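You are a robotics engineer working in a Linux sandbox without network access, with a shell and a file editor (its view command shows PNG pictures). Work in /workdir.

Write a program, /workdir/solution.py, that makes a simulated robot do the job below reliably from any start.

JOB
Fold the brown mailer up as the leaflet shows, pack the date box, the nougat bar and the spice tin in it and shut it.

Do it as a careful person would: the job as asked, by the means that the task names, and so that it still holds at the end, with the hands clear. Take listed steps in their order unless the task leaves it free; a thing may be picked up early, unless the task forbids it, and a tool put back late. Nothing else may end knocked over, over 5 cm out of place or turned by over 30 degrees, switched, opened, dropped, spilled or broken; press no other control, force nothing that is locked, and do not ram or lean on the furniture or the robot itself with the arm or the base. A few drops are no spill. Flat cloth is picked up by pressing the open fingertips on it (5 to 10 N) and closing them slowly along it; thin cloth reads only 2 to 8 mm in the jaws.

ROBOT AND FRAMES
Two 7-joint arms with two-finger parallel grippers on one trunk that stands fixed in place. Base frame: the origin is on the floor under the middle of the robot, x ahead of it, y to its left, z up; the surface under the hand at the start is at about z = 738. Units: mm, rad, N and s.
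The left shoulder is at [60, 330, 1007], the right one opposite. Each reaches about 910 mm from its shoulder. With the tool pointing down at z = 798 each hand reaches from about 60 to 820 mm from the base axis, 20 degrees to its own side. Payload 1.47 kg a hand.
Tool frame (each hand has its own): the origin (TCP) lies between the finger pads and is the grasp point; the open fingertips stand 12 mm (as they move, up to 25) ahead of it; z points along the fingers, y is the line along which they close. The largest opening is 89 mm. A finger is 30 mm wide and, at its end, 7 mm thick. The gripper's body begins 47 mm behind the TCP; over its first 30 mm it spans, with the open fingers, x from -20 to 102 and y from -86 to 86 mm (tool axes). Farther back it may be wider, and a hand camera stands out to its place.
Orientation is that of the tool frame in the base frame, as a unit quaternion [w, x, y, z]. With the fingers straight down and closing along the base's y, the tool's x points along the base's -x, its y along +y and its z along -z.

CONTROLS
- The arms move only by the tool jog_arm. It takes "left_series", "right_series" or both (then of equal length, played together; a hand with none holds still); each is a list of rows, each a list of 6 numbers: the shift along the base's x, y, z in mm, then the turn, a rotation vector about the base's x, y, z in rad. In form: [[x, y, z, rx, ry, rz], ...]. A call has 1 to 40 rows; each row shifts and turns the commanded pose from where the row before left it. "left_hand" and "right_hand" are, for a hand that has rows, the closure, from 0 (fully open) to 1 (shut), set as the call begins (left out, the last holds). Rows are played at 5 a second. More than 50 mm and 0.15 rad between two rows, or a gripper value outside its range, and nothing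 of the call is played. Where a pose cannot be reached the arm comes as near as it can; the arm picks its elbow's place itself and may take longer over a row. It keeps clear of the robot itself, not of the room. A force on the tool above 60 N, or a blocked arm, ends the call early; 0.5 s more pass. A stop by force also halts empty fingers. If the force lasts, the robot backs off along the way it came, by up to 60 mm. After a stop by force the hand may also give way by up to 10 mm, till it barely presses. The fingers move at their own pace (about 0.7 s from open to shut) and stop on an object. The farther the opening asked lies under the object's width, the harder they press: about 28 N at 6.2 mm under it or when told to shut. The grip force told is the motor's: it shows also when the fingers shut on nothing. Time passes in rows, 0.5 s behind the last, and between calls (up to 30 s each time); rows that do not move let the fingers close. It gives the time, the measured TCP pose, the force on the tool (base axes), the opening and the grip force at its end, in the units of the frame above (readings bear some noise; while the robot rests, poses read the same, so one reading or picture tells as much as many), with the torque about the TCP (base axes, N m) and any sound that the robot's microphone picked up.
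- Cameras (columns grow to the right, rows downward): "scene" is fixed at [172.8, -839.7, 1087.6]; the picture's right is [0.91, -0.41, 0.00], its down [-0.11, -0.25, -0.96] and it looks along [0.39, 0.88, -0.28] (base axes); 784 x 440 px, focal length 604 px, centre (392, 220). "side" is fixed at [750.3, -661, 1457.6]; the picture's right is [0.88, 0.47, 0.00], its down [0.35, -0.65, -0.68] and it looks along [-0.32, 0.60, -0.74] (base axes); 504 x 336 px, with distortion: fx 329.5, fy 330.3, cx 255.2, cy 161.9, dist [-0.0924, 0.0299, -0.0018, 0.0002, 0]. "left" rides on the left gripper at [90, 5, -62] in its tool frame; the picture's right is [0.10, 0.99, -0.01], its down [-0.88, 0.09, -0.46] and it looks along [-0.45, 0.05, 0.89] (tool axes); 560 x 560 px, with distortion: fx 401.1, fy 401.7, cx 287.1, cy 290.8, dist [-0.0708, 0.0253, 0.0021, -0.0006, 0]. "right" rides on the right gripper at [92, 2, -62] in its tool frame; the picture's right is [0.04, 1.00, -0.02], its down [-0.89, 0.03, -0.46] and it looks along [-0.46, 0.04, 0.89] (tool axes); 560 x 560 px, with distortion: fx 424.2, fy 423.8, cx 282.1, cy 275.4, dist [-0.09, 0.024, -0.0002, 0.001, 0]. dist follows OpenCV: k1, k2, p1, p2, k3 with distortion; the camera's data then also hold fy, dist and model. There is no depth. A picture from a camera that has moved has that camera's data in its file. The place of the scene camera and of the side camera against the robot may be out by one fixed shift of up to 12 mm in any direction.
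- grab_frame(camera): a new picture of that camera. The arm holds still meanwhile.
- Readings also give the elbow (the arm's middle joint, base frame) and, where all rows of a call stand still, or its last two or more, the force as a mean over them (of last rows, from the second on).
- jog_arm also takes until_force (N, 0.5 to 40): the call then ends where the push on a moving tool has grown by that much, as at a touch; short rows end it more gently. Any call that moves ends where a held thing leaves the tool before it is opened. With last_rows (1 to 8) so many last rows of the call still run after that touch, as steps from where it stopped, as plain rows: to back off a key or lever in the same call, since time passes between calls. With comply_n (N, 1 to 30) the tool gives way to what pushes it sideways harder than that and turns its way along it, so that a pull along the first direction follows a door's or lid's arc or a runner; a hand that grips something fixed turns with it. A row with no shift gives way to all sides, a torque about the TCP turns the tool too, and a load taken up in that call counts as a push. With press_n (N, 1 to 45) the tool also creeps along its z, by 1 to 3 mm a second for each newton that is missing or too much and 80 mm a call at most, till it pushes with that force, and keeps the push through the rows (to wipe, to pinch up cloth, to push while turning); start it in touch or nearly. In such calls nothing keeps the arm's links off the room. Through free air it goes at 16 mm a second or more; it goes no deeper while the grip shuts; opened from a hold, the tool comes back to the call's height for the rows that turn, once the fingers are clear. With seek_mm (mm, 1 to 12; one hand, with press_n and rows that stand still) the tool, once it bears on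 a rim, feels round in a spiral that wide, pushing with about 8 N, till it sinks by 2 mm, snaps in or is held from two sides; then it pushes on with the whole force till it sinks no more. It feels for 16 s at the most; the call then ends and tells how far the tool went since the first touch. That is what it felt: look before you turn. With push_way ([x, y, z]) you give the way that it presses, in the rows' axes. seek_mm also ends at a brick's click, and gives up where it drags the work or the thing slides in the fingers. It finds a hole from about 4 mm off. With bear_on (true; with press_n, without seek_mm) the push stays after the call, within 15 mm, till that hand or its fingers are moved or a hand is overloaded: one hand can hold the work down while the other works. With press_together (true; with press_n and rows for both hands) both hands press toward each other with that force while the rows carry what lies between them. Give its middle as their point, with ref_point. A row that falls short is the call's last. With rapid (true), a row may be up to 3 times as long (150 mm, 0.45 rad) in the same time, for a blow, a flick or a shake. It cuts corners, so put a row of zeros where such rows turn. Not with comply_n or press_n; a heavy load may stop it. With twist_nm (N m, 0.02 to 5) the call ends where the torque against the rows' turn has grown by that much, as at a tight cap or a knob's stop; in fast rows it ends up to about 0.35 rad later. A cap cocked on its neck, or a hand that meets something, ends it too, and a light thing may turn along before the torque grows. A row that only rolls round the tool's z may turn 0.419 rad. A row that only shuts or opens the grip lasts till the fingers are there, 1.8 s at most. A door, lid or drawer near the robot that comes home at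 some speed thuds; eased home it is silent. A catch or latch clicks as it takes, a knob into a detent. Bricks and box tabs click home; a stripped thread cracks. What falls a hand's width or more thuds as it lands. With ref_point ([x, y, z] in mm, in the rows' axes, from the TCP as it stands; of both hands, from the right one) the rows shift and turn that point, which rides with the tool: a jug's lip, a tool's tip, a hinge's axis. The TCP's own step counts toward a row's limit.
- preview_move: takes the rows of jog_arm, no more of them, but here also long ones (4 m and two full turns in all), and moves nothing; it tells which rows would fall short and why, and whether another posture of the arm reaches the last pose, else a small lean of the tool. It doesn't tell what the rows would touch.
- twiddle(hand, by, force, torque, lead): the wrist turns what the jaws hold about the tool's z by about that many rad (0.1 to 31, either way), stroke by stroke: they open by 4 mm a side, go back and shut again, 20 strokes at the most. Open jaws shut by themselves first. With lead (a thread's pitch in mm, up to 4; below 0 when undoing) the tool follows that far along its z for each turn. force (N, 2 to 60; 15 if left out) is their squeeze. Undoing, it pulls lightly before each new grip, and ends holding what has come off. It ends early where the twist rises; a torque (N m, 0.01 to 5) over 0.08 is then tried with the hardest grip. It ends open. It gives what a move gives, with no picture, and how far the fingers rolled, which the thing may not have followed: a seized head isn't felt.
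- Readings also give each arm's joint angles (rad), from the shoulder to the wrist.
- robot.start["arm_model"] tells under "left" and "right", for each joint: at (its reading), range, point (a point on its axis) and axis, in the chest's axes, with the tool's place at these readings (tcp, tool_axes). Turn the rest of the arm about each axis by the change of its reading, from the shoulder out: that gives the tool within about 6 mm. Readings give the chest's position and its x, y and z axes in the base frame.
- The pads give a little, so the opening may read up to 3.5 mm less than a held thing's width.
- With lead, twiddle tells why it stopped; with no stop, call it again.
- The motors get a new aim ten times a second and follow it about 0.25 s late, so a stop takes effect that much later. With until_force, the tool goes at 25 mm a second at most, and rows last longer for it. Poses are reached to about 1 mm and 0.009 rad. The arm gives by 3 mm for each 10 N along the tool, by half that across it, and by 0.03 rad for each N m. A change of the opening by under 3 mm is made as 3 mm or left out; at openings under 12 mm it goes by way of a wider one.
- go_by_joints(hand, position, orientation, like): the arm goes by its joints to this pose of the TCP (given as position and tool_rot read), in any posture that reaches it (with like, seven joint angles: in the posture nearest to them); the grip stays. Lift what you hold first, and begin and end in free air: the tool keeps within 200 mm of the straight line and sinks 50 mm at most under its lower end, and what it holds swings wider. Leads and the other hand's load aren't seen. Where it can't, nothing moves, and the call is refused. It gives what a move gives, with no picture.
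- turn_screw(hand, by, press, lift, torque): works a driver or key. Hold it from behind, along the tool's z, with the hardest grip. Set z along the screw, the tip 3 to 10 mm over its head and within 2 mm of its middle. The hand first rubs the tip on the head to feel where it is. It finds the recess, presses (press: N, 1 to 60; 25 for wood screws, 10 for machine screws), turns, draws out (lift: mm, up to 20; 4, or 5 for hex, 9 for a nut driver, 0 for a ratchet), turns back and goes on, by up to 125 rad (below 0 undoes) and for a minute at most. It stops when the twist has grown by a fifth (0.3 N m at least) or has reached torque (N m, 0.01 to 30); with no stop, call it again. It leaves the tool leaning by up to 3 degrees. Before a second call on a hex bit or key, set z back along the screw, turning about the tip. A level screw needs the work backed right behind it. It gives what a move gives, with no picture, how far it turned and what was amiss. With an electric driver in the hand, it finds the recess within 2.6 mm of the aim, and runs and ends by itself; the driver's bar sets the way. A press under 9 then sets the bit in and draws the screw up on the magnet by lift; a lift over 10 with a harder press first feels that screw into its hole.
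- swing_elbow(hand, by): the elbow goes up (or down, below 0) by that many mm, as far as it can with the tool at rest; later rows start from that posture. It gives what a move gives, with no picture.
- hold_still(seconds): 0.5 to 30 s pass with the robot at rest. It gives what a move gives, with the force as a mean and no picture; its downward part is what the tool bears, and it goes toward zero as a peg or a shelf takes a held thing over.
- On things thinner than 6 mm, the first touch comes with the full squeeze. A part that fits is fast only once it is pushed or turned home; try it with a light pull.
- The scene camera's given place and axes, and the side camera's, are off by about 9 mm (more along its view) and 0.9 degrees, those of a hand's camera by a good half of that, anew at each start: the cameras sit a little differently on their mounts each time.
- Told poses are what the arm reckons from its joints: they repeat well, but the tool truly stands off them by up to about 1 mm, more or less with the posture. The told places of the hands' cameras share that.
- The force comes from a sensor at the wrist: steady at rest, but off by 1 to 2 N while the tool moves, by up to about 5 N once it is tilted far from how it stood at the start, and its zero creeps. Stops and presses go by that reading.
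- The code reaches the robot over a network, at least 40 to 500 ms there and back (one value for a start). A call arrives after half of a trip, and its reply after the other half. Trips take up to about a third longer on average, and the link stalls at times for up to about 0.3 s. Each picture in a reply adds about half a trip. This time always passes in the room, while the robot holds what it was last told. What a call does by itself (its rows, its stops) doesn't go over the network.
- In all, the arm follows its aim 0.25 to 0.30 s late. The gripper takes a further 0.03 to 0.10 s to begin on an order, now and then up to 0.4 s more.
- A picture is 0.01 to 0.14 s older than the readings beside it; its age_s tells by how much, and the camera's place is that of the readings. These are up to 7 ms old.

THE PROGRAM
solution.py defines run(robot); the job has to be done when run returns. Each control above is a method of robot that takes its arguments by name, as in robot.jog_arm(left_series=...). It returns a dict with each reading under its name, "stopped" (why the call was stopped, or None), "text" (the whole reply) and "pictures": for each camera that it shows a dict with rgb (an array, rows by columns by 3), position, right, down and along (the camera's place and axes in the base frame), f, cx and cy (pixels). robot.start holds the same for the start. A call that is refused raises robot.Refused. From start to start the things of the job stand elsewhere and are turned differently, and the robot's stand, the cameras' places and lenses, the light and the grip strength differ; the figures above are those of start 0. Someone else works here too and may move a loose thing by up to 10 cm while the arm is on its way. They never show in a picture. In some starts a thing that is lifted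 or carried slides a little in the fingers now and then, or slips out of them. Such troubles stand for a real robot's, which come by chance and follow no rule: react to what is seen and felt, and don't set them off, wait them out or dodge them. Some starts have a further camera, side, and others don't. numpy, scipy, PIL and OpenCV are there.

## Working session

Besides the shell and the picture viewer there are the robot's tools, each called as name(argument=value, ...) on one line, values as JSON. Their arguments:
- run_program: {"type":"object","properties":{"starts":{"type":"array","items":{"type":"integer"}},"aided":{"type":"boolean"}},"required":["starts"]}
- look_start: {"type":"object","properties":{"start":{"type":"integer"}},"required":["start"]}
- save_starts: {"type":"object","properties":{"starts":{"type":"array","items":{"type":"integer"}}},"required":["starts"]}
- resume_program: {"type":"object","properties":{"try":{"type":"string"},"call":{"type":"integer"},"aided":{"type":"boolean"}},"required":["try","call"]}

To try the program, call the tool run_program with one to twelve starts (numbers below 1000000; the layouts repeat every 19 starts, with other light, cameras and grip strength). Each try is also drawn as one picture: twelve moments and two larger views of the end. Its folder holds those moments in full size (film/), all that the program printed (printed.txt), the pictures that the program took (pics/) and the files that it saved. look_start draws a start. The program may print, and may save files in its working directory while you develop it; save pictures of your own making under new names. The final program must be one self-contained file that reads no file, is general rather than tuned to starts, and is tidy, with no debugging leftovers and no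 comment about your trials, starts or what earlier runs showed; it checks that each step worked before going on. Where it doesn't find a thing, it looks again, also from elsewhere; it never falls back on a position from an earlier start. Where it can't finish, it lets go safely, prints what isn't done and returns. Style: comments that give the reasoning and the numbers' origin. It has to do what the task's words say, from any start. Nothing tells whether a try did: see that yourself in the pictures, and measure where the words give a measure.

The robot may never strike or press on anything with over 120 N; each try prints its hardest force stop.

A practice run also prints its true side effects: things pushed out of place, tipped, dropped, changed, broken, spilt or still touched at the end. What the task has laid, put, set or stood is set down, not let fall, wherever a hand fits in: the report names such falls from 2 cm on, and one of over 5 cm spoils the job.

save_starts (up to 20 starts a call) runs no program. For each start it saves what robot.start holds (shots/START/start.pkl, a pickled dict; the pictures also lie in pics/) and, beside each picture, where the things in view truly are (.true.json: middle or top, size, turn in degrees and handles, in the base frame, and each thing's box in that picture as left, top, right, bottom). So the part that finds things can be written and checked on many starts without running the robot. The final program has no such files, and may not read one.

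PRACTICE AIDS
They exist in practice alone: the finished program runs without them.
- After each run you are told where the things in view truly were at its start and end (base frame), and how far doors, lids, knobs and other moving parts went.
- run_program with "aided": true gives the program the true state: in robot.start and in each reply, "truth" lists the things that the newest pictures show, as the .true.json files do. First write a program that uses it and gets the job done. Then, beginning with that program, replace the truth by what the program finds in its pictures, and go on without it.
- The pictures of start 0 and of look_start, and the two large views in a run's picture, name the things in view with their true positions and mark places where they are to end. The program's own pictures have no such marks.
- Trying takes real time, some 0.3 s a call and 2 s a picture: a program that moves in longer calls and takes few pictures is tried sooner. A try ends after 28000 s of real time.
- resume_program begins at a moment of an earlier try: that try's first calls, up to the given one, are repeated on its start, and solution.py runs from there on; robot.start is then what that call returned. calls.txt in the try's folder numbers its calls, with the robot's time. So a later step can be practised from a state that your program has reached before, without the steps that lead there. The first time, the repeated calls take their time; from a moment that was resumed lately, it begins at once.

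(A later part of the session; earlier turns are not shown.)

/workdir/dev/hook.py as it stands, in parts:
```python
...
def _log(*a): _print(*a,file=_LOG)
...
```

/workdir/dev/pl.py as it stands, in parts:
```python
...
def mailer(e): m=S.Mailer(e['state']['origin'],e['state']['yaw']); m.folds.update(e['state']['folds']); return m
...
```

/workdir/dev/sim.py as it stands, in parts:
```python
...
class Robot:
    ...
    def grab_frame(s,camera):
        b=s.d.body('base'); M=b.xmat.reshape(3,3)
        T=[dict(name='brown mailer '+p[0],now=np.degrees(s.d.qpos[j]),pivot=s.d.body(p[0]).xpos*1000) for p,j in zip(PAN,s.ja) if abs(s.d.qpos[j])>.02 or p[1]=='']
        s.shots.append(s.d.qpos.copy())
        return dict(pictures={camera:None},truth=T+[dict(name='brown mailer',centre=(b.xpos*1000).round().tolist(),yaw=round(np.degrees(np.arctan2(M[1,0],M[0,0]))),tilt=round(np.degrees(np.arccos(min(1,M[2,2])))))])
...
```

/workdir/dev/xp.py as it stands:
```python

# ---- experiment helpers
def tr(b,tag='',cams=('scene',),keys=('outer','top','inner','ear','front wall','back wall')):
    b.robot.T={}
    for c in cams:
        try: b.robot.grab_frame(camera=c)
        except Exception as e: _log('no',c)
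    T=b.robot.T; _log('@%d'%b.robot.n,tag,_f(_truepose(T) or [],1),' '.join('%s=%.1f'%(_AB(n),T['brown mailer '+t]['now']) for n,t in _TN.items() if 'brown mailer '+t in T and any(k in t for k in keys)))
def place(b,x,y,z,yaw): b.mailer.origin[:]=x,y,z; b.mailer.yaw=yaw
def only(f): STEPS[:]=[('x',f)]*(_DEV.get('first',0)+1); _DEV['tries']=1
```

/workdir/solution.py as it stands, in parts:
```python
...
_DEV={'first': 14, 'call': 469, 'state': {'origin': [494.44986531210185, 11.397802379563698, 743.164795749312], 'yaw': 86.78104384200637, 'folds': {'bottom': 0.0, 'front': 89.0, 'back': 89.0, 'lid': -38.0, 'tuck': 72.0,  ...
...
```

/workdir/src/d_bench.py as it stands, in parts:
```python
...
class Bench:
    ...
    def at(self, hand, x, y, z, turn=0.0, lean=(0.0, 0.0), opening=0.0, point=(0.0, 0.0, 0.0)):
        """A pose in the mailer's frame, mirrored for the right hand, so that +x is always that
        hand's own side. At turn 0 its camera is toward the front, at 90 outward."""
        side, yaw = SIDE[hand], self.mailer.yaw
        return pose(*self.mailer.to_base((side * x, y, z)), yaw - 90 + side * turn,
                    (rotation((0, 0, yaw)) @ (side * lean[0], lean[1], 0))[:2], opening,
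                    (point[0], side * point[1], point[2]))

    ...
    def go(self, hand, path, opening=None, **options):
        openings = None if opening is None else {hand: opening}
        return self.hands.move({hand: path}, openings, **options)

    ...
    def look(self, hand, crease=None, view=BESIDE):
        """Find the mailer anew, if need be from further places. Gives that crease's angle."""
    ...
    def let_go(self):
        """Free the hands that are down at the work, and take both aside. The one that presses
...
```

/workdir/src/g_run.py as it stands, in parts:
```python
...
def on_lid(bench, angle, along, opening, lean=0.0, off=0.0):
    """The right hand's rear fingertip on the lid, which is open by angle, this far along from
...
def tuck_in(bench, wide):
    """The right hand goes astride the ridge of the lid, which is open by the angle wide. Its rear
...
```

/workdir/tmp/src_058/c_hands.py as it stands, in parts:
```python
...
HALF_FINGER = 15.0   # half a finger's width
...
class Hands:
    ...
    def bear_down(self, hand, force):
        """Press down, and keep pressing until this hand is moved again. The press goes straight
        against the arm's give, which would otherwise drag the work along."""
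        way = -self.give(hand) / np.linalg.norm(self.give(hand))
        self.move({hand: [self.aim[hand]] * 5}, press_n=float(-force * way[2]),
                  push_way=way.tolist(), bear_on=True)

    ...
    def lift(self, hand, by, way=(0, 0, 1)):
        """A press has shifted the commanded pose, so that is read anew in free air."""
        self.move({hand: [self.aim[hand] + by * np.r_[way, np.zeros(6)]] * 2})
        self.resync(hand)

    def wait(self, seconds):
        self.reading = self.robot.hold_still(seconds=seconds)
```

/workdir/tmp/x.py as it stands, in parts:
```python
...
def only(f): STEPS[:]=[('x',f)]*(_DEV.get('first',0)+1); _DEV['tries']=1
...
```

```bash
cd /workdir && cat src/f_fold.py; dev/st 058_start11 16 0 230
```

```text
# ---------------------------------------------------------------------------------------------
# Front wall, back wall and ears

# A motion that bends a crease, the angle that this leaves, and the least angle that will do.
Bend = namedtuple("Bend", "crease motion usual least")


def fold(bench, hand, hold, *bends):
    """While the other hand holds the mailer, make those of the bends that are still wanting."""
    bench.look(hand, view=AFAR)
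    place = bench.mailer.origin.copy()
    hold(bench, OTHER[hand])
    for crease, motion, usual, least in bends:
        # A crease's angle shows best to a camera that looks along it.
        view = BESIDE if PANELS[crease].axis[0] else ABOVE
        angle = bench.look(hand, crease, view)
        if np.linalg.norm(bench.mailer.origin - place) > 15:
            raise Setback("the mailer has moved")
        if angle / least < 1 or not bench.tries:
            motion(bench, hand)
            bench.mailer.folds[crease] = usual
            bench.rest(hand)
            if bench.look(hand, crease, view) / least < 1:
                raise Setback(f"the {crease} crease isn't bent far enough")
    bench.let_go()


def hold_down(bench, hand, x=185.0, y=0.0, turn=90.0, lean=22.0):
    """Pin the blank with the open fingertips. The hand leans outward to leave the middle free."""
    bench.go(hand, [bench.at(hand, x, y, z, turn, (lean, 0), FULL, (HALF_FINGER, 0, 0))
                    for z in (100, 30, 18, 7)], FULL)
    bench.hands.bear_down(hand, 33)


def level_beside(bench, hand, down):
    """Lower a hand to the pose down. Gives the height at which its fingertips are sure to meet
    the card's edge: just into the table, or lower where the card overhangs the table."""
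    if bench.go(hand, down, speed=15, until_force=3):
        return bench.where(hand)[2] - 0.8
    return -6.0


def pry_front(bench, hand):
    """No finger fits under flat card. But a pad that is pushed hard against the card's edge takes
    the edge up with it by friction, and the crease keeps enough of that bend for a finger."""
    def finger(y, z):
        return bench.at(hand, -18, y, z, 90, point=(0, -PAD, 0))

    bench.go(hand, [finger(-125, z) for z in (120, 30, 8)], 0)
    low = level_beside(bench, hand, finger(-124, -5))
    # Both arms together yield by about 1 mm for each newton, and the edge needs over 10 N.
    # The pushing arm also yields upward, by a quarter as much, and would ride over the edge.
    into = 14 + (0, 2, -2, 1)[bench.tries]
    arc = [finger(into - WALL_Y - WALL * c, low - c * into / 4 + 54 * s)
           for c, s in map(cos_sin, range(0, 61, 5))]
    bench.go(hand, [*np.linspace(finger(-119, low), arc[0], 5), *arc, arc[-1],
                    finger(-105, 42), finger(-122, 40), finger(-125, 90)])


def pry_lid(bench, hand):
    """The lid is taken at the tuck flap's side edge, where no crease can buckle under the push."""
    def finger(x, angle, low, radius=186):
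        c, s = cos_sin(angle)
        return bench.at(hand, x, WALL_Y + radius * c, low + radius * s, 90,
                        point=(-HALF_FINGER, 0, 0))

    bench.go(hand, [bench.at(hand, 150, 60, 100, 90)] + [finger(84, 0, z, 184) for z in (60, 8)], 0)
    low = level_beside(bench, hand, finger(84, 0, -6, 184))
    # The holding hand yields by twisting, so that 13 mm into the edge are a push of only 7 N.
    into = 75 - 13 - 2 * bench.tries
    bench.go(hand, [finger(82, 0, low, 184), finger(into, 0, low)], speed=15)
    bench.go(hand, [finger(into, angle, low) for angle in (*range(2, 54, 3), 53, 44, 34, 25)]
             + [finger(90, 22, low), finger(130, 30, low)])


def lift_front(bench):
    """The holding hand stands as near to the line of the push as there is room."""
    bench.rest(*HANDS)
    fold(bench, "right", partial(hold_down, x=64), Bend("front", pry_front, 29, 20))


def lift_lid(bench):
    """The holding hand stands close to the back crease, so that the push twists it least."""
    fold(bench, "right", partial(hold_down, x=-10, y=17, turn=0, lean=0),
         Bend("back", pry_lid, 12, 8))


def sweep_front(bench, hand):
    """The finger's smooth narrow side pushes; the camera is turned away from the leaflet."""
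    def finger(y, z):
        return bench.at(hand, -30, y, z, -180, point=(HALF_FINGER, 0, 0))

    def behind(angle):
        c, s = cos_sin(angle)
        return finger(-WALL_Y - (WALL if angle < 90 else 42) * c - 1.5 * s, 1.5 + 42 * s - 1.5 * c)

    bench.go(hand, [finger(-122, 130), finger(-122, 40), finger(-122, 10)], 0)
    bench.go(hand, [behind(angle) for angle in np.linspace(20, 131, 15)])
    bench.hands.wait(15)
    bench.go(hand, [behind(angle) for angle in range(115, 54, -15)] + [finger(-110, 130)])


def sweep_back(bench, hand):
    """The finger goes under the tuck flap's edge, raises the lid and slides down to the wall."""
    def finger(y, z, lean=0.0, depth=0.0):
        return bench.at(hand, -30, y, z, 0, (0, lean), point=(HALF_FINGER, 0, -depth))

    def behind(angle):
        c, s = cos_sin(angle)
        radius = np.interp(angle, [50, 70, 90, 120], [219, 200, 195, 48])
        return finger(WALL_Y + radius * c + 1.5 * s, 1.5 + radius * s - 1.5 * c,
                      np.interp(angle, [15, 35, 55, 105, 130], [28, 38, 55, 55, 45]),
                      np.interp(angle, [50, 70], [20, 0]))

    bench.go(hand, [bench.at(hand, 200, 60, 200), bench.at(hand, 170, 295, 130),
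                    finger(300, 90, 20), finger(295, 36, 20, 20), finger(278, 36, 26, 20)], 0)
    bench.go(hand, [behind(angle) for angle in np.linspace(10, 130, 25)])
    bench.hands.wait(15)
    bench.go(hand, [behind(angle) for angle in range(125, 59, -5)]
             + [bench.at(hand, 190, 160, 170, 0, (0, 20)), bench.at(hand, 220, 0, 200)])


def fold_walls(bench):
    """Bent to 130 degrees and held, a wall stays at about 74. Any farther, and its flat ears
    would strike the side flaps."""
    fold(bench, "right", hold_down,
         Bend("front", sweep_front, 74, 62), Bend("back", sweep_back, 74, 62))


def sweep_ear(bench, hand, end):
    """Swing the front (end -1) or back (1) ear in to 150 degrees, from where it returns to 90.
    Behind the back ear the hand leans outward and then forward, to pass the lid's wing."""
    def finger(x, inward, z, angle=0):
        lean = np.interp(angle, [25, 80], [47, 0]), np.interp(angle, [40, 120], [0, -10])
        return bench.at(hand, x, end * (WALL_Y - inward), z,
                        end * np.interp(angle, [30, 90, 130, 150], [0, 50, 50, 30]),
                        lean if end > 0 else (0, 0))

    def behind(angle, radius):
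        c, s = cos_sin(angle)
        off = HALF_FINGER + CARD / 2
        return finger(EAR_X + radius * c + off * s, radius * s - off * c,
                      np.interp(angle, [120, 150], [21, 13]), angle)

    bench.go(hand, [finger(175, -56, 80), finger(165, -56, 21), finger(129, -56, 21)], 0)
    bench.go(hand, [behind(angle, np.interp(angle, [0, 90, 150], [43, 46, 40]))
                    for angle in range(-5, 156, 10)])
    bench.hands.wait(8)
    bench.go(hand, [behind(angle, 36) for angle in range(135, 59, -15)] + [finger(170, 0, 30)])


def fold_ears(bench, hand):
    fold(bench, hand, hold_down,
         Bend(f"{hand} front ear", partial(sweep_ear, end=-1), 90, 55),
         Bend(f"{hand} back ear", partial(sweep_ear, end=1), 90, 55))


# ---------------------------------------------------------------------------------------------
# Side walls

# A side wall's top fits between the front and the back wall only while these stand at under 91
# degrees, and over their ears only from about 84 on. Pressing the mailer down adds a degree.
NEARLY_UPRIGHT = 86.0


def astride(bench, hand, x, z, opening, y=-4.0, lean=(0.0, 0.0)):
    """A pose with one finger inside a side wall and one outside."""
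    return bench.at(hand, x, y, z, 0, lean, opening)


def take_as_folded(bench, hand, outer, top, inner):
    bench.mailer.folds.update({f"{hand} outer": outer, f"{hand} top": top, f"{hand} inner": inner})


def draw_ears(bench, hand, y, narrowest):
    """While the walls lean outward, their ears point upward. Two fingertips that close on the
    ears' sloping edges, and sink along with them, draw both walls upright."""
    def fingers(opening, above=0):
        return bench.at(hand, EAR_X, y, 40 + 0.32 * opening + above, 90, opening=opening)

    bench.go(hand, [bench.at(hand, 170, -20, 130, 90), fingers(56, 42), fingers(56, 22)], 56)
    for opening in np.linspace(56, narrowest, 3):
        bench.go(hand, fingers(opening), opening, speed=30)
    bench.mailer.folds.update({name: 90 for name in PANELS if name.endswith("ear")})


def pinch(bench, hand, what):
    if bench.hands.grip(hand, 0) < CARD / 2:
        raise Setback(f"the fingers missed the {what}")


def pinch_ears(bench, hand, z=4.6):
    """The tips of both ears meet in the middle of the side, so one pinch keeps both walls up."""
    fingers = partial(astride, bench, hand, EAR_X, y=0, lean=(0, -4))
    bench.go(hand, [astride(bench, hand, 170, 130, 40, -15), fingers(110, 40, y=-8),
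                    fingers(30, 40)], 40)
    bench.go(hand, [fingers(30, 16)] * 2 + [fingers(z, 16)], 16, speed=60)
    pinch(bench, hand, "ears")
    bench.mailer.folds.update(front=NEARLY_UPRIGHT, back=NEARLY_UPRIGHT)


def hold_upright(bench, hand):
    """The other hand draws the walls upright for this one to hold, and sees how they stand. Each
    mm that it is off the middle tilts them by 1.7 degrees, and each mm of its opening by 0.45."""
    other = OTHER[hand]
    y, narrowest = 0.0, 30.0
    for attempt in range(4):
        if attempt:
            bench.free(hand)
            bench.mailer.folds.update(front=74, back=74)
        bench.look(other, "back")
        if bench.mailer.folds[f"{other} inner"]:
            # A side flap that has sprung out again covers the far ears. The near ones, pinched
            # 10 mm higher and pressed down, turn the walls by the 12 degrees that are missing.
            pinch_ears(bench, hand, 14.5)
            bench.go(hand, raised(bench.hands.aim[hand], -10), speed=20)
            bench.hands.bear_down(hand, 15)
            return
        draw_ears(bench, other, y, narrowest)
        pinch_ears(bench, hand)
        bench.hands.lift(other, 80)
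        bench.look(other)
        front, back = (bench.mailer.folds[wall] - NEARLY_UPRIGHT for wall in ("front", "back"))
        if max(abs(front), abs(back)) < 2.5:
            return
        y = np.clip(y + (front - back) / 2 / 1.7, -3, 3)
        narrowest = np.clip(narrowest + (front + back) / 2 / 0.45, 16, 42)


def pinch_wall(bench, hand):
    bench.look(hand)
    bench.go(hand, [astride(bench, hand, x, z, 30, y) for x, y, z in
                    ((150, -25, 150), (EAR_X, -8, 90), (EAR_X, -4, 72), (EAR_X, -4, 9))], 30)
    pinch(bench, hand, "side wall")


def flap_finger(bench, hand, x, z, lean, level=0.0):
    """Shut fingers against a side flap: the narrow side of the tips while they lie nearly level
    under it (level 1), the inner finger's back once it stands (level 0)."""
    return bench.at(hand, x, -8, z, -90 * level, (lean, 0),
                    point=(HALF_FINGER * level, PAD * (1 - level), 0))


def under_flap(bench, hand, angle):
    c, s = cos_sin(angle)
    return flap_finger(bench, hand, SIDE_X + 104 * c, 104 * s, np.interp(angle, [50, 90], [55, 30]),
                       np.interp(angle, [50, 90], [1, 0]))


def raise_outer_wall(bench, hand):
    """The other hand, which holds the far side, tips the mailer by 9 degrees. That lifts the
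    flap's end by 45 mm, so that the fingers get under it."""
    holder = OTHER[hand]
    level = bench.hands.aim[holder]
    outward = (bench.at(holder, 1, 0, 0) - bench.at(holder, 0, 0, 0))[:2]
    bench.go(hand, [bench.at(hand, 230, -8, 140, 0, (20, 0)), flap_finger(bench, hand, 232, 60, 55, 1),
                    flap_finger(bench, hand, 228, 29, 55, 1)], 0)
    if bench.mailer.folds[f"{hand} outer"] < 22:
        bench.go(holder, level + np.r_[outward, 1, 0, 9 * outward, 0, 0, 0])
    bench.go(hand, under_flap(bench, hand, 16))
    bench.hands.move({hand: under_flap(bench, hand, 30), holder: level})
    bench.hands.bear_down(holder, 15)
    bench.go(hand, [under_flap(bench, hand, angle) for angle in range(40, 91, 10)])


def roll_inner_wall(bench, hand):
    """Raise the side flap, roll it over the ears and push it down into the box, which takes about
    4 N. A flap that has sprung out again is curled already, and is gathered from outside."""
    def over(angle):
        c, s = cos_sin(angle)
        radius = np.interp(angle, [100, 170], [45, 38])
        return flap_finger(bench, hand, 88 + radius * c, RIM + radius * s,
                           np.interp(angle, [100, 160], [30, 0]))

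    fingers = partial(astride, bench, hand)
    if bench.mailer.folds[f"{hand} inner"]:
        bench.look(hand)
        bench.go(hand, [fingers(x, z, FULL, -8, (lean, 0)) for x, z, lean in
                        ((150, 140, 35), (125, 58, 35), (70, 66, 35), (51, 58, 10))], FULL)
        for opening in (66, 44):
            bench.go(hand, fingers(95 - opening / 2, 56, opening, -8, (10, 0)), opening)
    else:
        bench.look(hand, f"{hand} outer")
        raise_outer_wall(bench, hand)
        bench.go(hand, [over(angle) for angle in range(100, 176, 15)])
        bench.go(hand, fingers(84, 63, 60, -8), 60, speed=75)
        if bench.go(hand, fingers(83, 39, 60, -8), until_force=11):
            raise Setback("the inner wall is jammed")
    for inner, opening, z in ((50, 44, 36), (58, 36, 20), (61, 33, 8)):
        bench.go(hand, fingers(inner + opening / 2, z, opening), opening, speed=40)


def lock_inner_wall(bench, hand):
    """Pinch the inner wall against the ears. Then the hand tilts until its palm lies on the wall's
    top, and presses the tabs into their slots while the slack jaws keep the wall from springing
    out."""
    fingers = partial(astride, bench, hand, opening=13)
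    tilted = partial(fingers, EAR_X + 0.5, lean=(0, -35))
    for _ in range(3):
        bench.go(hand, [fingers(x, 8) for x in (80, 83, 85, 86, EAR_X, EAR_X)], 0)
        if bench.hands.opening(hand) < 2.5 * CARD:
            raise Setback("the side flap didn't come up")
        # Three layers of card are 10 mm thick. While the tabs drag on the bottom the jaws stay
        # wider than that, and rocking the hand frees them.
        for _ in range(3):
            if bench.hands.opening(hand) >= 11:
                bench.go(hand, [fingers(EAR_X, 9, lean=(6, 0))] * 2 + [fingers(EAR_X, 8)])
        bench.hands.grip(hand, 13)
        tilt = [fingers(EAR_X, 22), tilted(28, y=15), tilted(28, y=34)]
        bench.go(hand, tilt, speed=60)
        bench.go(hand, tilted(0, y=34), speed=10, until_force=25)
        bench.go(hand, tilt[::-1], speed=60)
        if bench.hands.clicks[hand] >= 2:
            take_as_folded(bench, hand, 90, 90, 90)
            bench.mailer.folds.update(front=89, back=89)
            return
        bench.go(hand, fingers(EAR_X, 8))
    take_as_folded(bench, hand, 50, 47, 64)   # as it springs out when the hand leaves it
    raise Setback("the side wall's tabs didn't click home")


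def start_side_wall(bench, hand):
    """The leaflet has both outer walls up before an inner wall is rolled in."""
    hold_upright(bench, OTHER[hand])
    bench.look(hand, f"{hand} outer")
    raise_outer_wall(bench, hand)
    bench.go(hand, [under_flap(bench, hand, angle) for angle in range(80, 29, -10)]
             + [flap_finger(bench, hand, 230, 70, 55, 1), bench.resting(hand)])
    bench.free(OTHER[hand])
    bench.mailer.folds.update({f"{hand} outer": 29, "front": 74, "back": 74})
    if bench.look(OTHER[hand], f"{hand} outer") < 15:
        raise Setback("the side flap didn't come up")


def fold_side_wall(bench, hand, hold):
    hold(bench, OTHER[hand])
    roll_inner_wall(bench, hand)
    lock_inner_wall(bench, hand)
    bench.let_go()


# ---------------------------------------------------------------------------------------------
# The lid's flaps

def hold_front(bench, hand):
    """Hold the box down by its front wall, where the hand is clear of the lid's flaps."""
    bench.go(hand, [bench.at(hand, 170, -70, 130, 60)]
             + [bench.at(hand, x, -WALL_Y, z, 90, (28, 0)) for x, z in ((55, 85), (46, 33))], 30)
    pinch(bench, hand, "front wall")
    bench.hands.bear_down(hand, 20)


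def on_tuck(bench, hand, lid, tuck, away=0.0):
    """The pose that pinches the tuck flap from the side, with these angles of the two creases."""
    flap = rotation((lid + tuck, 0, 0))
    crease = np.array([0, WALL_Y, HINGE_Z]) + rotation((lid, 0, 0)) @ (0, 0, LID)
    turn, lean = turn_and_lean(flap @ tool_frame(pose(0, 0, 0, 180, (62, 0)))[1], 220)
    return bench.at(hand, *(crease + flap @ (42 + away, 0, 29 + away / 2)), turn - 270, lean)


def pinch_tuck(bench, hand):
    fingers = partial(on_tuck, bench, hand, bench.mailer.folds["lid"], bench.mailer.folds["tuck"])
    bench.go(hand, [bench.at(hand, 210, 0, 200, -40, (30, 0)), fingers(85), fingers(55), fingers(0)],
             36)
    pinch(bench, hand, "tuck flap")


def bend_tuck(bench, hand):
    """Pinched and turned to 125 degrees, the tuck flap stays at about 73."""
    fingers = partial(on_tuck, bench, hand)
    pinch_tuck(bench, hand)
    bench.go(hand, [fingers(-tuck / 10, tuck)
                    for tuck in np.linspace(bench.mailer.folds["tuck"], 125, 11)])
    bench.hands.wait(8)
    bench.go(hand, [fingers(12 * part - 12, 125 - 50 * part) for part in np.linspace(0.2, 1, 5)])
    bench.hands.grip(hand, 20)
    bench.go(hand, fingers(0, 75, 100))


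def bend_wing(bench, hand):
    """A level hand sweeps the wing forward and in. Then one finger reaches behind the lid and the
    jaws squeeze the wing against it to 150 degrees, from where it returns to 90."""
    def finger(out, forward, opening=0.0):
        return bench.at(hand, WING_X + out, WALL_Y - forward, 135, -90, (80, 0), opening,
                        (HALF_FINGER, -opening / 2, 0))

    def behind(angle, radius):
        # At first the wing's edge bears on the thick part of the finger, later on its tip.
        c, s = cos_sin(angle)
        thick = np.interp(angle, [30, 50], [1, 0])
        return finger(radius * c + 1.5 * s - 8.5 * thick,
                      radius * s - 1.5 * c - np.interp(angle, [80, 100], [PAD, -PAD]) - PAD * thick
                      + np.interp(angle, [0, 20, 90], [0, 7, 0]))

    bench.go(hand, [bench.at(hand, 230, -50, 140, 0, (20, 0)), finger(110, 0), finger(70, -28),
                    finger(30, -28)], 0)
    bench.go(hand, [behind(angle, np.interp(angle, [30, 50, 80, 100], [40, 36, 40, 30]))
                    for angle in range(0, 136, 15)], speed=40)
    bench.go(hand, [behind(110, 32), finger(30, 36)], speed=60)
    bench.go(hand, [finger(30, 36, 56)] * 2, 56)
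    bench.go(hand, [finger(10, 36, 56), finger(-12, 35, 56), finger(-30, 27, 56)], speed=40)
    gap = CARD + 30 * np.tan(np.radians(180 - 156))
    bench.go(hand, [finger(-30, 27, 36)] * 2, 36)
    bench.go(hand, [finger(-30, gap - CARD / 2, gap)] * 2, gap)
    bench.hands.wait(8)
    bench.go(hand, [finger(-30, 26, 36)] * 2, 36)
    bench.go(hand, [finger(-15, 30, 36), finger(10, 30, 36)], speed=50)
    bench.go(hand, finger(80, 30, 36))


def lean_lid(bench, hand):
    """The lid has to lean back by some 35 degrees for a hand with the date box to get past it."""
    fingers = partial(on_tuck, bench, hand)
    pinch_tuck(bench, hand)
    bench.go(hand, [fingers(lid, 75) for lid in np.linspace(bench.mailer.folds["lid"], -70, 8)])
    bench.hands.wait(5)
    bench.go(hand, [fingers(-55, 75), fingers(-40, 75)])
    bench.hands.grip(hand, 20)
    bench.go(hand, fingers(-40, 75, 100))


def fold_left_flaps(bench):
    fold(bench, "left", hold_front,
         Bend("tuck", bend_tuck, 73, 58), Bend("left wing", bend_wing, 90, 65))


def fold_right_flaps(bench):
    fold(bench, "right", hold_front,
         Bend("right wing", bend_wing, 90, 65), Bend("lid", lean_lid, -39, -30))

== 16 shut the lid (try 0) call 589 t1144
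 590 shut_lid:1614/look t1148 R[-150.5 0.4 256.8]F[0 -1 -0]w88.8/0 
@591 look [501.3 14.1 738.9 90.9] err[1.0 0.5 -0.7] sh[0.73 0.78 0.73 0.78] F=89 B=89 L=-38(-37) T=74(72) LW=92(91) RW=92(90)
 592 shut_lid:1615 t1154 L[83.0 -1.7 79.8]F[-0 0 0]w49.9/0.1 
 593 shut_lid:1618/bear_down t1155 L[83.3 -0.9 74.9]F[-1 -5 29]w49.9/0.1 
 594 shut_lid:1619/look t1156 L[83.4 -0.8 74.9]F[-1 -5 29]w49.9/0 R[-150.0 0.5 256.9]F[-0 -1 -0]w88.8/0.1 
@595 look [500.9 14.4 738.9 90.8] err[0.6 0.5 -0.7] sh[0.75 0.75 0.75 0.75] F=89(90) B=89(90) L=-38(-37) T=74(72) LW=92(91) LT=90(95) LI=90(86) RW=92(90)
 596 tuck_in:1601 t1160 L[83.2 -1.0 75.0]F[-1 -5 30]w49.9/0.2 R[-0.7 81.4 134.3]F[-1 -1 -0]w88.8/0.1 
 597 tuck_in:1603 t1165 L[83.3 -0.9 74.9]F[-1 -4 30]w49.9/0.2 R[-1.0 -59.8 117.7]F[-0 2 1]w88.8/0.6 
 598 tuck_in:1604 t1166 L[83.2 -0.9 75.0]F[-0 -4 30]w49.9/0 R[-1.0 -43.9 118.5]F[-0 -0 1]w55.9/0.6 
 599 tuck_in:1605 t1168 L[83.5 -0.7 75.0]F[-0 -4 30]w49.9/0.1 R[-1.2 -9.6 91.0]F[-0 -3 2]w56.4/1.6 
 600 tuck_in:1606 t1170 L[83.6 -0.6 74.9]F[-1 -4 29]w49.9/0.1 R[-0.7 -17.5 79.0]F[-2 3 6]w58.4/7.2 
 601 tuck_in:1607 t1171 L[83.9 -0.9 74.9]F[-0 -4 30]w49.9/0.1 R[-0.6 -61.5 67.9]F[0 1 1]w55.7/0.8 stopped in row 3 (right hand): the held thing left the tool
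 602 tuck_in:1607 t1172 L[83.8 -1.0 74.8]F[-0 -4 30]w49.9/0.3 R[-0.6 -63.4 68.9]F[0 0 0]w55.7/0.3 
 603 tuck_in:1609 t1173 L[83.8 -0.8 74.8]F[-0 -3 30]w49.9/0.1 R[-0.3 -54.0 67.6]F[-1 -1 1]w38.4/0 
 604 tuck_in:1609 t1174 L[83.7 -0.9 74.9]F[-0 -4 30]w49.9/0.1 R[-0.2 -45.5 67.7]F[-0 -1 1]w20.5/0.1 
 605 tuck_in:1609 t1176 L[83.8 -0.7 74.8]F[-0 -4 30]w49.9/0 R[0.3 -35.4 68.0]F[0 -1 1]w0.0/21 
 606 shut_lid:1624 t1178 L[83.8 -0.7 74.8]F[-1 -4 30]w49.9/0.1 R[0.1 -35.4 56.7]F[-3 3 10]w0.0/22 
 607 shut_lid:1626/lift t1179 L[84.7 1.7 88.4]F[-0 0 1]w49.9/0 R[1.7 -36.0 57.0]F[-1 2 10]w0.0/22 
 608 ease_off:571 t1180 L[88.2 1.8 89.1]F[-0 0 0]w68.1/0.1 R[1.7 -36.0 57.0]F[-1 2 10]w0.0/22 
 609 free:693/lift t1182 L[177.5 1.0 102.6]F[-0 0 0]w68.1/0 R[1.7 -36.0 57.0]F[-1 2 10]w0.0/22 
 610 ease_off:571 t1183 R[1.6 -37.7 56.3]F[-1 -0 4]w17.9/0 
 611 free:693/lift t1184 R[1.8 -37.3 145.6]F[0 -0 -0]w17.9/0 
 612 let_go:708 t1190 L[229.4 -42.8 155.6]F[0 0 0]w68.1/0.1 R[-230.5 -36.5 149.0]F[-0 -0 -0]w17.9/0 
 613 shut_lid:1629/look t1194 R[-149.6 -0.7 256.4]F[-0 -0 -0]w88.8/0.1 
@614 look [498.5 16.5 738.9 92.1] err[0.5 0.8 -0.4] sh[0.91 0.91 0.91 0.91] F=89 B=89 LW=92(91) LT=90(94) LI=90(85) RW=92(90)
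 615 let_go:708 t1198 L[228.2 -49.8 155.6]F[-0 1 0]w68.1/0.1 R[-230.2 -33.8 162.2]F[0 0 -0]w88.8/0.2 
## The mailer is folded, packed and shut.
## end t1198 real 1674 cpu 33
```

```bash
cd /workdir && cat dev/hook.py | head -120; for r in 058_start8 058_start9 058_start14 058_start12 054_start4 054_start6 054_start7; do echo $r; grep -A1 -B0 "shut_lid:16[0-9][0-9] t.*w0.0\|shut_lid:15[0-9][0-9] t.*w0.0" runs/$r*/log.txt | cut -c1-200 | head -3; done; ls runs/058_start11*
```

```text
# ======================= development hook (not part of the final program) =======================
import pickle as _pk, sys as _sys, json as _js, time as _tm
_LOG=open('log.txt','w',buffering=1); _print=print
def _log(*a): _print(*a,file=_LOG)
def print(*a): _print(*a); _log('##',*a)
_f=lambda v,d=0:'['+' '.join('%.*f'%(d,a) for a in v)+']'
_AB=lambda n:''.join(w[0] for w in n.split()).upper()
_TN={'front':'front wall','back':'back wall','lid':'lid','tuck':'tuck flap'}
for _h in HANDS:
    for _a,_b in (('front ear',)*2,('back ear',)*2,('wing','lid wing'),('outer','outer wall'),('top','wall top'),('inner','inner wall')): _TN[f'{_h} {_a}']=f'{OTHER[_h]} {_b}'
class _Stop(BaseException): pass
class _Proxy:
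    def __init__(s,r): s.r=r; s.start=r.start; s.Refused=r.Refused; s.n=_DEV.get('call',0); s.b=None; s.T={}; s.pics=[]
    def __getattr__(s,name):
        def call(**kw):
            s.n+=1; r=getattr(s.r,name)(**kw)
            fr=_sys._getframe(1); who=[]
            while fr:
                if fr.f_code.co_name not in('play','move','go','call','run','_run','<listcomp>','_step','_go','_look2','_look','_survey','view','picture'): who.append('%s:%d'%(fr.f_code.co_name,fr.f_lineno))
                fr=fr.f_back
            who=who[0] if who[0].split(':')[0] not in ('grip','lift','bear_down','wait','rest','look') else who[1]+'/'+who[0].split(':')[0]
            if name=='grab_frame':
                for t in r.get('truth') or []: s.T[t['name']]=t
                d=r['pictures'][kw['camera']]
                if d is not None:
                    s.pics.append(dict(n=s.n,who=who,cam=kw['camera'],data={k:v for k,v in d.items() if k!='rgb'},truth=r.get('truth'),state=_state(s.b),reading={k:v for k,v in s.b.hands.reading.items() if k not in('pictures','arm_model','truth')}))
                    _pk.dump(s.pics,open('pics.pkl','wb'))
                return r
            H=s.b.hands; old=H.reading; H.reading=r
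            hs=[h for h in HANDS if h+'_series' in kw or kw.get('hand')==h or np.linalg.norm(r[h+'_wrist_force'])>6] or HANDS
            ex=[l for l in r['text'].split('\n') if not l.startswith(('left_','right_','chest','time_s')) and 'joints allow' not in l]
            ex=' | '.join(ex).replace("the force on the tool changed by as much as was asked; the commanded pose now lies on the row's line, as far along as the tool got",'touch').replace('out of reach, approached as far as the arm can','OOR').replace('; the commanded pose is now the measured one','')
            def tip(h):
                p=H.measured(h); t,R=tool_frame(p); return s.b.mailer.from_base(t+R[:,2]*tip_reach(np.clip(H.opening(h),0,FULL)))
            _log(' %d %s t%.0f'%(s.n,who,r['time_s']),*[h[0].upper()+_f(tip(h),1)+'F'+_f(H.force(h)@rotation((0,0,s.b.mailer.yaw)),_DEV.get('fd',0))+'w%.1f/%.2g'%(H.opening(h),r[h+'_finger_force']) for h in hs],ex[:260]); H.reading=old
            if who.split(':')[0] in _DEV.get('spy',()):
                T={}
                for c in ('scene',*hs[-1:]): s.n+=1; T.update({t['name']:t for t in s.r.grab_frame(camera=c).get('truth') or []}); s.pics.append(dict(n=s.n,who='spy',cam=c,truth=None))
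                _pk.dump(s.pics,open('pics.pkl','wb'))
                _log('      ~',' '.join('%s=%.1f'%(_AB(n),T['brown mailer '+t]['now']) for n,t in _TN.items() if abs(T.get('brown mailer '+t,{}).get('now',0))>2 and not('ear' in n and abs(T['brown mailer '+t]['now']-90)<2)))
            return r
        return call
def _state(b): return dict(origin=b.mailer.origin.tolist(),yaw=float(b.mailer.yaw),folds={k:float(v) for k,v in b.mailer.folds.items()},mounts={h:b.mounts[h].tolist() for h in HANDS},goods={k:g and [np.asarray(g.centre).tolist(),*map(float,g[1:])] for k,g in b.goods.items()},packed={k:float(v) for k,v in b.packed.items()})
def _truepose(T):
    A=[];B=[]
    for n,p in (('front wall',(0,-56.5)),('back wall',(0,56.5)),('left outer wall',(-90.7,0)),('right outer wall',(90.7,0))):
        if 'brown mailer '+n in T: A.append(p); B.append(T['brown mailer '+n]['pivot'][:2])
    if 'brown mailer' in T: A.append((0,0)); B.append(T['brown mailer']['centre'][:2])
    if len(A)<2: return None
    a=np.array(A)@[1,1j]; b=np.array(B)@[1,1j]; r=np.vdot(a-a.mean(),b-b.mean()); r/=abs(r); o=b.mean()-r*a.mean()
    return o.real,o.imag,nearest(np.degrees(np.angle(r)),90)
def _report(b,tag):
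    T=b.robot.T; m=b.mailer; tp=_truepose(T)
    fo=[(n,v,T.get('brown mailer '+_TN.get(n,'-'),{}).get('now')) for n,v in m.folds.items()]
    _log('@%d'%b.robot.n,tag,_f([*m.origin,m.yaw],1),'err'+_f(np.r_[m.origin[:2],m.yaw]-tp,1) if tp else '','sh'+_f(_SH,2),' '.join('%s=%.0f%s'%(_AB(n),v,'' if t is None else '(%.0f)'%t) for n,v,t in fo if (abs(v)>2 or abs(t or 0)>2) and not(v==90 and abs((t or 90)-90)<4))); _SH.clear()
_SH=[]; _fit=fit_mailer
def fit_mailer(*a,**k): r=_fit(*a,**k); _SH.append(r); return r
_fg=find_good
def find_good(name,*a,**k):
    g=_fg(name,*a,**k); t=_P.T.get(name)
    _log('@%d'%_P.n,name,g and _f([*g.centre,*g[1:]]),'err'+_f([*(g.centre-t['centre'][:2]),nearest(g.yaw-t['yaw'],0,180)*(name!='spice tin'),g.length-t['size'][0],g.width-t['size'][1]],1) if g and t else ''); return g
_l=Bench.look
def _look(s,*a,**k):
    s.robot.T={}
    try: return _l(s,*a,**k)
    finally: _report(s,'look')
Bench.look=_look; _s=Bench.survey
def _survey(s,*a,**k):
    s.robot.T={}
    try: return _s(s,*a,**k)
    finally: _report(s,'survey')
Bench.survey=_survey; _i=Bench.__init__
def _init(s,robot):
    _i(s,robot); robot.b=s; S=_DEV.get('state')
    if S:
        s.mailer=Mailer(S['origin'],S['yaw']); s.mailer.folds.update(S['folds'])
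        for h in HANDS: s.mounts[h][:]=S['mounts'][h]
        s.goods={k:g and Good(np.array(g[0]),*g[1:]) for k,g in S['goods'].items()}; s.packed=S.get('packed',{})
Bench.__init__=_init; _run=run; _STATES={}
def _step(i,task,f,b):
    if b.tries>=_DEV.get('tries',9): raise _Stop
    if not b.tries: _STATES[i]=dict(call=b.robot.n,state=_state(b)); _js.dump(_STATES,open('states.json','w'))
    _log('== %d %s (try %d) call %d t%.0f'%(i,task,b.tries,b.robot.n,b.hands.reading['time_s'])); f(b)
    if f in(calibrate,find_things): _report(b,'calib '+' '.join(_f(m,1) for m in b.mounts.values()))
def run(robot):
    global _P; _P=_Proxy(robot); t0=_tm.time()
    STEPS[:]=[(t,partial(_step,i,t,f)) for i,(t,f) in enumerate(STEPS)][_DEV.get('first',0):_DEV.get('last',99)+1]
    try: _run(_P)
    except _Stop: _log('## dev stop')
    _log('## end t%.0f real %.0f cpu %.0f'%(_P.b.hands.reading['time_s'],_tm.time()-t0,_tm.process_time()))
058_start8
 582 shut_lid:1624 t1264 L[81.3 -2.8 74.4]F[-3 -2 31]w50.3/0.3 R[0.5 -35.8 59.3]F[0 -0 -0]w0.0/22 stops so far: 1, the hardest at 60 N | stopped in row 5 (right hand): the held thing left the tool
 583 shut_lid:1624 t1265 L[81.2 -2.8 74.5]F[-3 -2 30]w50.3/0.6 R[0.3 -36.4 57.2]F[-3 1 9]w0.0/22 stops so far: 1, the hardest at 60 N
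 584 shut_lid:1626/lift t1266 L[84.0 2.8 87.6]F[-3 1 -1]w49.6/0.1 R[0.5 -36.4 57.2]F[-3 2 10]w0.0/21 stops so far: 1, the hardest at 60 N
058_start9
 558 shut_lid:1624 t1143 L[83.0 -2.6 75.5]F[0 -1 29]w49.9/0.6 R[-0.3 -35.9 57.0]F[-3 3 10]w0.0/22 
 559 shut_lid:1626/lift t1144 L[85.1 1.6 89.5]F[-0 -1 -0]w49.9/0 R[0.2 -36.4 57.0]F[-2 3 10]w0.0/21 
058_start14
 550 shut_lid:1624 t1107 L[83.0 1.2 73.5]F[-1 -4 30]w49.6/0.1 R[-0.2 -35.9 56.7]F[-2 3 11]w0.0/19 
 551 shut_lid:1626/lift t1108 L[84.4 3.1 86.7]F[0 -1 -1]w50.0/0 R[-0.1 -36.1 56.6]F[-3 3 12]w0.0/19 
058_start12
 676 shut_lid:1623 t1576 L[83.5 0.1 74.7]F[2 4 32]w50.4/1.4 R[1.0 -34.4 70.1]F[0 -0 2]w0.0/21 
 677 shut_lid:1624 t1579 L[83.5 0.1 74.7]F[2 3 31]w50.4/1.7 R[1.0 -34.7 56.4]F[-3 3 13]w0.0/22 
 678 shut_lid:1626/lift t1580 L[85.2 3.1 89.2]F[1 -1 0]w49.6/0.1 R[1.5 -35.5 56.4]F[-2 3 13]w0.0/22 
054_start4
 526 shut_lid:1622 t1181 L[83.2 -3.2 75.4]F[1 -1 30]w50.4/0.1 R[-0.1 -35.4 57.2]F[-2 4 12]w0.0/22 
 527 shut_lid:1624/lift t1182 L[84.9 1.4 89.6]F[0 -2 -2]w49.9/0.1 R[0.3 -35.9 57.1]F[-2 4 12]w0.0/22 
054_start6
 676 shut_lid:1622 t1543 L[84.4 -0.3 75.1]F[1 -4 30]w50.0/0.5 R[0.0 -35.9 56.8]F[-3 4 13]w0.0/22 
 677 shut_lid:1624/lift t1544 L[85.8 2.0 88.7]F[1 -1 0]w50.0/0.1 R[1.0 -37.6 56.9]F[-1 1 11]w0.0/22 
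054_start7
 641 shut_lid:1622 t1299 L[83.8 -3.0 75.0]F[2 0 30]w50.4/1.2 R[-0.5 -36.4 55.9]F[-2 2 8]w0.0/22 stops so far: 1, the hardest at 60 N
 642 shut_lid:1624/lift t1300 L[86.1 0.3 90.3]F[-0 -1 2]w50.0/0 R[-0.5 -36.4 55.8]F[-2 3 9]w0.0/21 stops so far: 1, the hardest at 60 N
calls.txt
film
film.png
log.txt
pics
pics.pkl
printed.txt
solution.py
states.json
```

```bash
cd /workdir && cat > tmp/x1.py <<'E'
_DEV['fd']=1
def tl(b,tag):
    b.robot.T={}
    for c in ('scene','right'):
        b.robot.grab_frame(camera=c)
    _log('@%d'%b.robot.n,tag,' '.join('%s:%s z%.1f'%(n[13:],'%.1f'%t['now'] if 'now' in t else '-',t['centre'][2]-b.table if 'centre' in t else 0) for n,t in b.robot.T.items() if 'lid' in n or 'tuck' in n or 'front wall' in n))
def x(bench):
    b=bench
    bench.look("right", "lid")
    bench.go("left", [bench.at("left", 220, -30, 130, 0, (20, 0))]
             + [bench.at("left", x, -2, z, -90, (82, 0), 50, (-HALF_FINGER, 0, 0))
                for x, z in ((130, 80), (86, 66))], 50)
    bench.hands.bear_down("left", 30)
    wide = 90 - bench.look("right", "lid")
    tuck_in(bench, wide)
    tl(b,'tucked')
    def up():
        for a in (-2,0,2,4,6,10,25):
            bench.go("right", [on_lid(bench, a, 92, 0)]*3, speed=20)
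        tl(b,'up'); b.hands.wait(10); tl(b,'10s')
    bench.go("right", on_lid(bench, -6, 92, 0), speed=10, until_force=20)
    tl(b,'pressed')
    up()
    bench.go("right", on_lid(bench, -6, 92, 0), speed=20, until_force=20)
    b.hands.wait(25)
    tl(b,'pressed 25')
    up()
    bench.hands.lift("left", 30)
    tl(b,'left off')
    bench.let_go()
    bench.mailer.folds.update({"lid": 90, "tuck": 90})
    _log(bench.look("right", "lid"))
    tl(b,'end')
only(x)
E
cat dev/xp.py tmp/x1.py > tmp/x.py; dev/mk first=16 run=058_start11 extra=tmp/x.py; cat src/b_vision.py | sed -n 1,400p | grep -n "def scan_crease" -A48
```

```text
resume at call 589
171:def scan_crease(mailer, picture, name):
172-    """Fold a crease to the angle at which the mailer covers the most card and the least table.
173-    What is neither, the floor or a hand in front, counts a little against it. The floor is 0.2
174-    to 0.35 less warm than card. Only the lid bends backward."""
175-    def score(angle):
176-        mailer.folds[name] = angle
177-        return evidence[shadow(mailer, picture)].sum() - abs(angle - expected)
178-
179-    expected = mailer.folds[name]
180-    card = np.percentile(picture.warmth[shadow(mailer, picture)], 60)
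181-    evidence = np.interp(picture.warmth - card, [-0.2, -0.12], [-0.4, 1])
182-    evidence[picture.blue] = -1
183-    mailer.folds[name] = max(np.arange(-60.0 if name == "lid" else 0.0, 101, 2), key=score)
184-
185-
186-def patches(picture, name):
187-    """Outlines of whatever stands out from the table and has some of that good's colour. A good
188-    that touches something else in the picture is told from it by its colour alone."""
189-    coloured = picture.coloured[name]
190-    for mask in (picture.foreign, coloured):
191-        mask = cv2.medianBlur(mask.astype(np.uint8), 3)
192-        mask = cv2.morphologyEx(mask, cv2.MORPH_CLOSE, np.ones((3, 3), np.uint8))
193-        for contour in cv2.findContours(mask, cv2.RETR_LIST, cv2.CHAIN_APPROX_SIMPLE)[0]:
194-            hull = cv2.convexHull(contour)
195-            if cv2.contourArea(contour) > 300 and 1 < hull.min() and hull.max() < len(mask) - 2:
196-                if coloured[cv2.fillConvexPoly(0 * mask, hull, 1) > 0].mean() > COLOUR_SHARE[name]:
197-                    yield hull
198-
199-
200-def find_good(name, pictures, floor):
201-    """The patch that has that good's size best, if it lies on the table at the level floor."""
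202-    best, best_error = None, 1.0
203-    for picture in pictures:
204-        for hull in patches(picture, name):
205-            # The patch shows the top and some sides. What it covers both at the level of the
206-            # top and at that of the foot is the footprint.
207-            foot, top = (picture.onto(hull, z).astype(np.float32)
208-                         for z in (floor + 1, floor + GOODS_HEIGHT))
209-            area, footprint = cv2.intersectConvexConvex(foot, top)
210-            if area < 500:
211-                continue
212-            centre, (length, width), yaw = cv2.minAreaRect(footprint)
213-            if length < width:
214-                length, width, yaw = width, length, yaw + 90
215-            slant = np.linalg.norm(centre - picture.eye[:2]) / (picture.eye[2] - floor)
216-            error = (abs(length / GOODS[name][0] - 1) / 0.35 + abs(width / GOODS[name][1] - 1) / 0.6
217-                     + 0.2 * slant)
218-            round_it = np.c_[centre + (length / 2 + 12) * np.c_[cos_sin(np.arange(0, 360, 10))],
219-                             np.full(36, floor)]
```

resume_program(try="058_start11", call=589, aided=true)

```text
start 11: the program ran to its end; ended at 1265 s after 61 calls; force stops 0; side effects: none; picture: runs/061_start11/film.png
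truly, at the start (base frame, mm): brown mailer middle [479.0, 86.0, 740.0], turned -98.0 degrees; date box middle [677.0, 269.0, 747.0], turned -31.0 degrees; brown mailer inside top [483.0, 85.0, 741.0], turned -98.0 degrees; nougat bar middle [535.0, -165.0, 747.0], turned -145.0 degrees; spice tin middle [422.0, -286.0, 747.0], turned -60.0 degrees; brown mailer right inner wall middle [455.0, -97.0, 740.0], turned to 0.0 degrees (shut 90.0, open 0.0); brown mailer left front ear middle [411.0, 208.0, 740.0], turned to -0.0 degrees (shut 90.0, open 0.0); brown mailer left outer wall middle [495.0, 205.0, 740.0], turned to -0.0 degrees (shut 90.0, open 0.0); brown mailer right wall top middle [459.0, -65.0, 740.0], turned to 0.0 degrees (shut 90.0, open 0.0); brown mailer left wall top middle [500.0, 237.0, 740.0], turned to 0.0 degrees (shut 90.0, open 0.0); brown mailer front wall middle [395.0, 97.0, 740.0], turned to 0.0 degrees (shut 90.0, open 0.0); brown mailer right back ear middle [548.0, -37.0, 740.0], turned to 0.0 degrees (shut 90.0, open 0.0); brown mailer left inner wall middle [504.0, 268.0, 740.0], turned to 0.0 degrees (shut 90.0, open 0.0); brown mailer right outer wall middle [463.0, -33.0, 740.0], turned to -0.0 degrees (shut 90.0, open 0.0); brown mailer right lid wing middle [635.0, -37.0, 740.0], turned to 0.0 degrees (shut 90.0, open 0.0); brown mailer left back ear middle [578.0, 186.0, 740.0], turned to 0.0 degrees (shut 90.0, open 0.0)
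truly, at the end (base frame, mm): brown mailer middle [504.0, 16.0, 740.0], turned 94.0 degrees; date box middle [473.0, 14.0, 750.0], turned -86.0 degrees; brown mailer inside top [500.0, 15.0, 741.0], turned 94.0 degrees; nougat bar middle [523.0, 18.0, 750.0], turned -85.0 degrees; spice tin middle [495.0, 14.0, 768.0], turned -54.0 degrees; brown mailer right wall top middle [498.0, 103.0, 798.0], turned to 93.8 degrees (shut 90.0, open 0.0); brown mailer right front ear middle [530.0, 105.0, 768.0], turned to 89.5 degrees (shut 90.0, open 0.0); brown mailer right outer wall middle [498.0, 107.0, 769.0], turned to 89.5 degrees (shut 90.0, open 0.0); brown mailer right lid wing middle [499.0, 95.0, 775.0], turned to 90.6 degrees (shut 90.0, open 0.0); brown mailer right inner wall middle [499.0, 99.0, 769.0], turned to 85.5 degrees (shut 90.0, open 0.0); brown mailer left wall top middle [509.0, -72.0, 798.0], turned to 89.9 degrees (shut 90.0, open 0.0); brown mailer right back ear middle [467.0, 101.0, 767.0], turned to 89.5 degrees (shut 90.0, open 0.0); brown mailer left lid wing middle [509.0, -64.0, 775.0], turned to 90.2 degrees (shut 90.0, open 0.0); brown mailer left outer wall middle [510.0, -75.0, 769.0], turned to 89.5 degrees (shut 90.0, open 0.0); brown mailer left inner wall middle [509.0, -68.0, 769.0], turned to 89.4 degrees (shut 90.0, open 0.0); brown mailer left back ear middle [478.0, -74.0, 767.0], turned to 89.5 degrees (shut 90.0, open 0.0)
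truly, parts that move: brown mailer right inner wall turns from 90 (shut) to 0 (open) degrees: 0 at the start, 0 to 109.1 on the way, 85.5 at the end; brown mailer left front ear turns from 90 (shut) to 0 (open) degrees: -0 at the start, -0 to 155.9 on the way, 89.5 at the end; brown mailer left outer wall turns from 90 (shut) to 0 (open) degrees: -0 at the start, -0 to 90.3 on the way, 89.5 at the end; brown mailer right wall top turns from 90 (shut) to 0 (open) degrees: 0 at the start, -0.3 to 99.6 on the way, 93.8 at the end; brown mailer left wall top turns from 90 (shut) to 0 (open) degrees: 0 at the start, -0.3 to 99.3 on the way, 89.9 at the end; brown mailer front wall turns from 90 (shut) to 0 (open) degrees: 0 at the start, 0 to 122.3 on the way, 89.3 at the end; brown mailer right back ear turns from 90 (shut) to 0 (open) degrees: 0 at the start, 0 to 150.9 on the way, 89.5 at the end; brown mailer left inner wall turns from 90 (shut) to 0 (open) degrees: 0 at the start, 0 to 108 on the way, 89.4 at the end
The mailer is folded, packed and shut.
```

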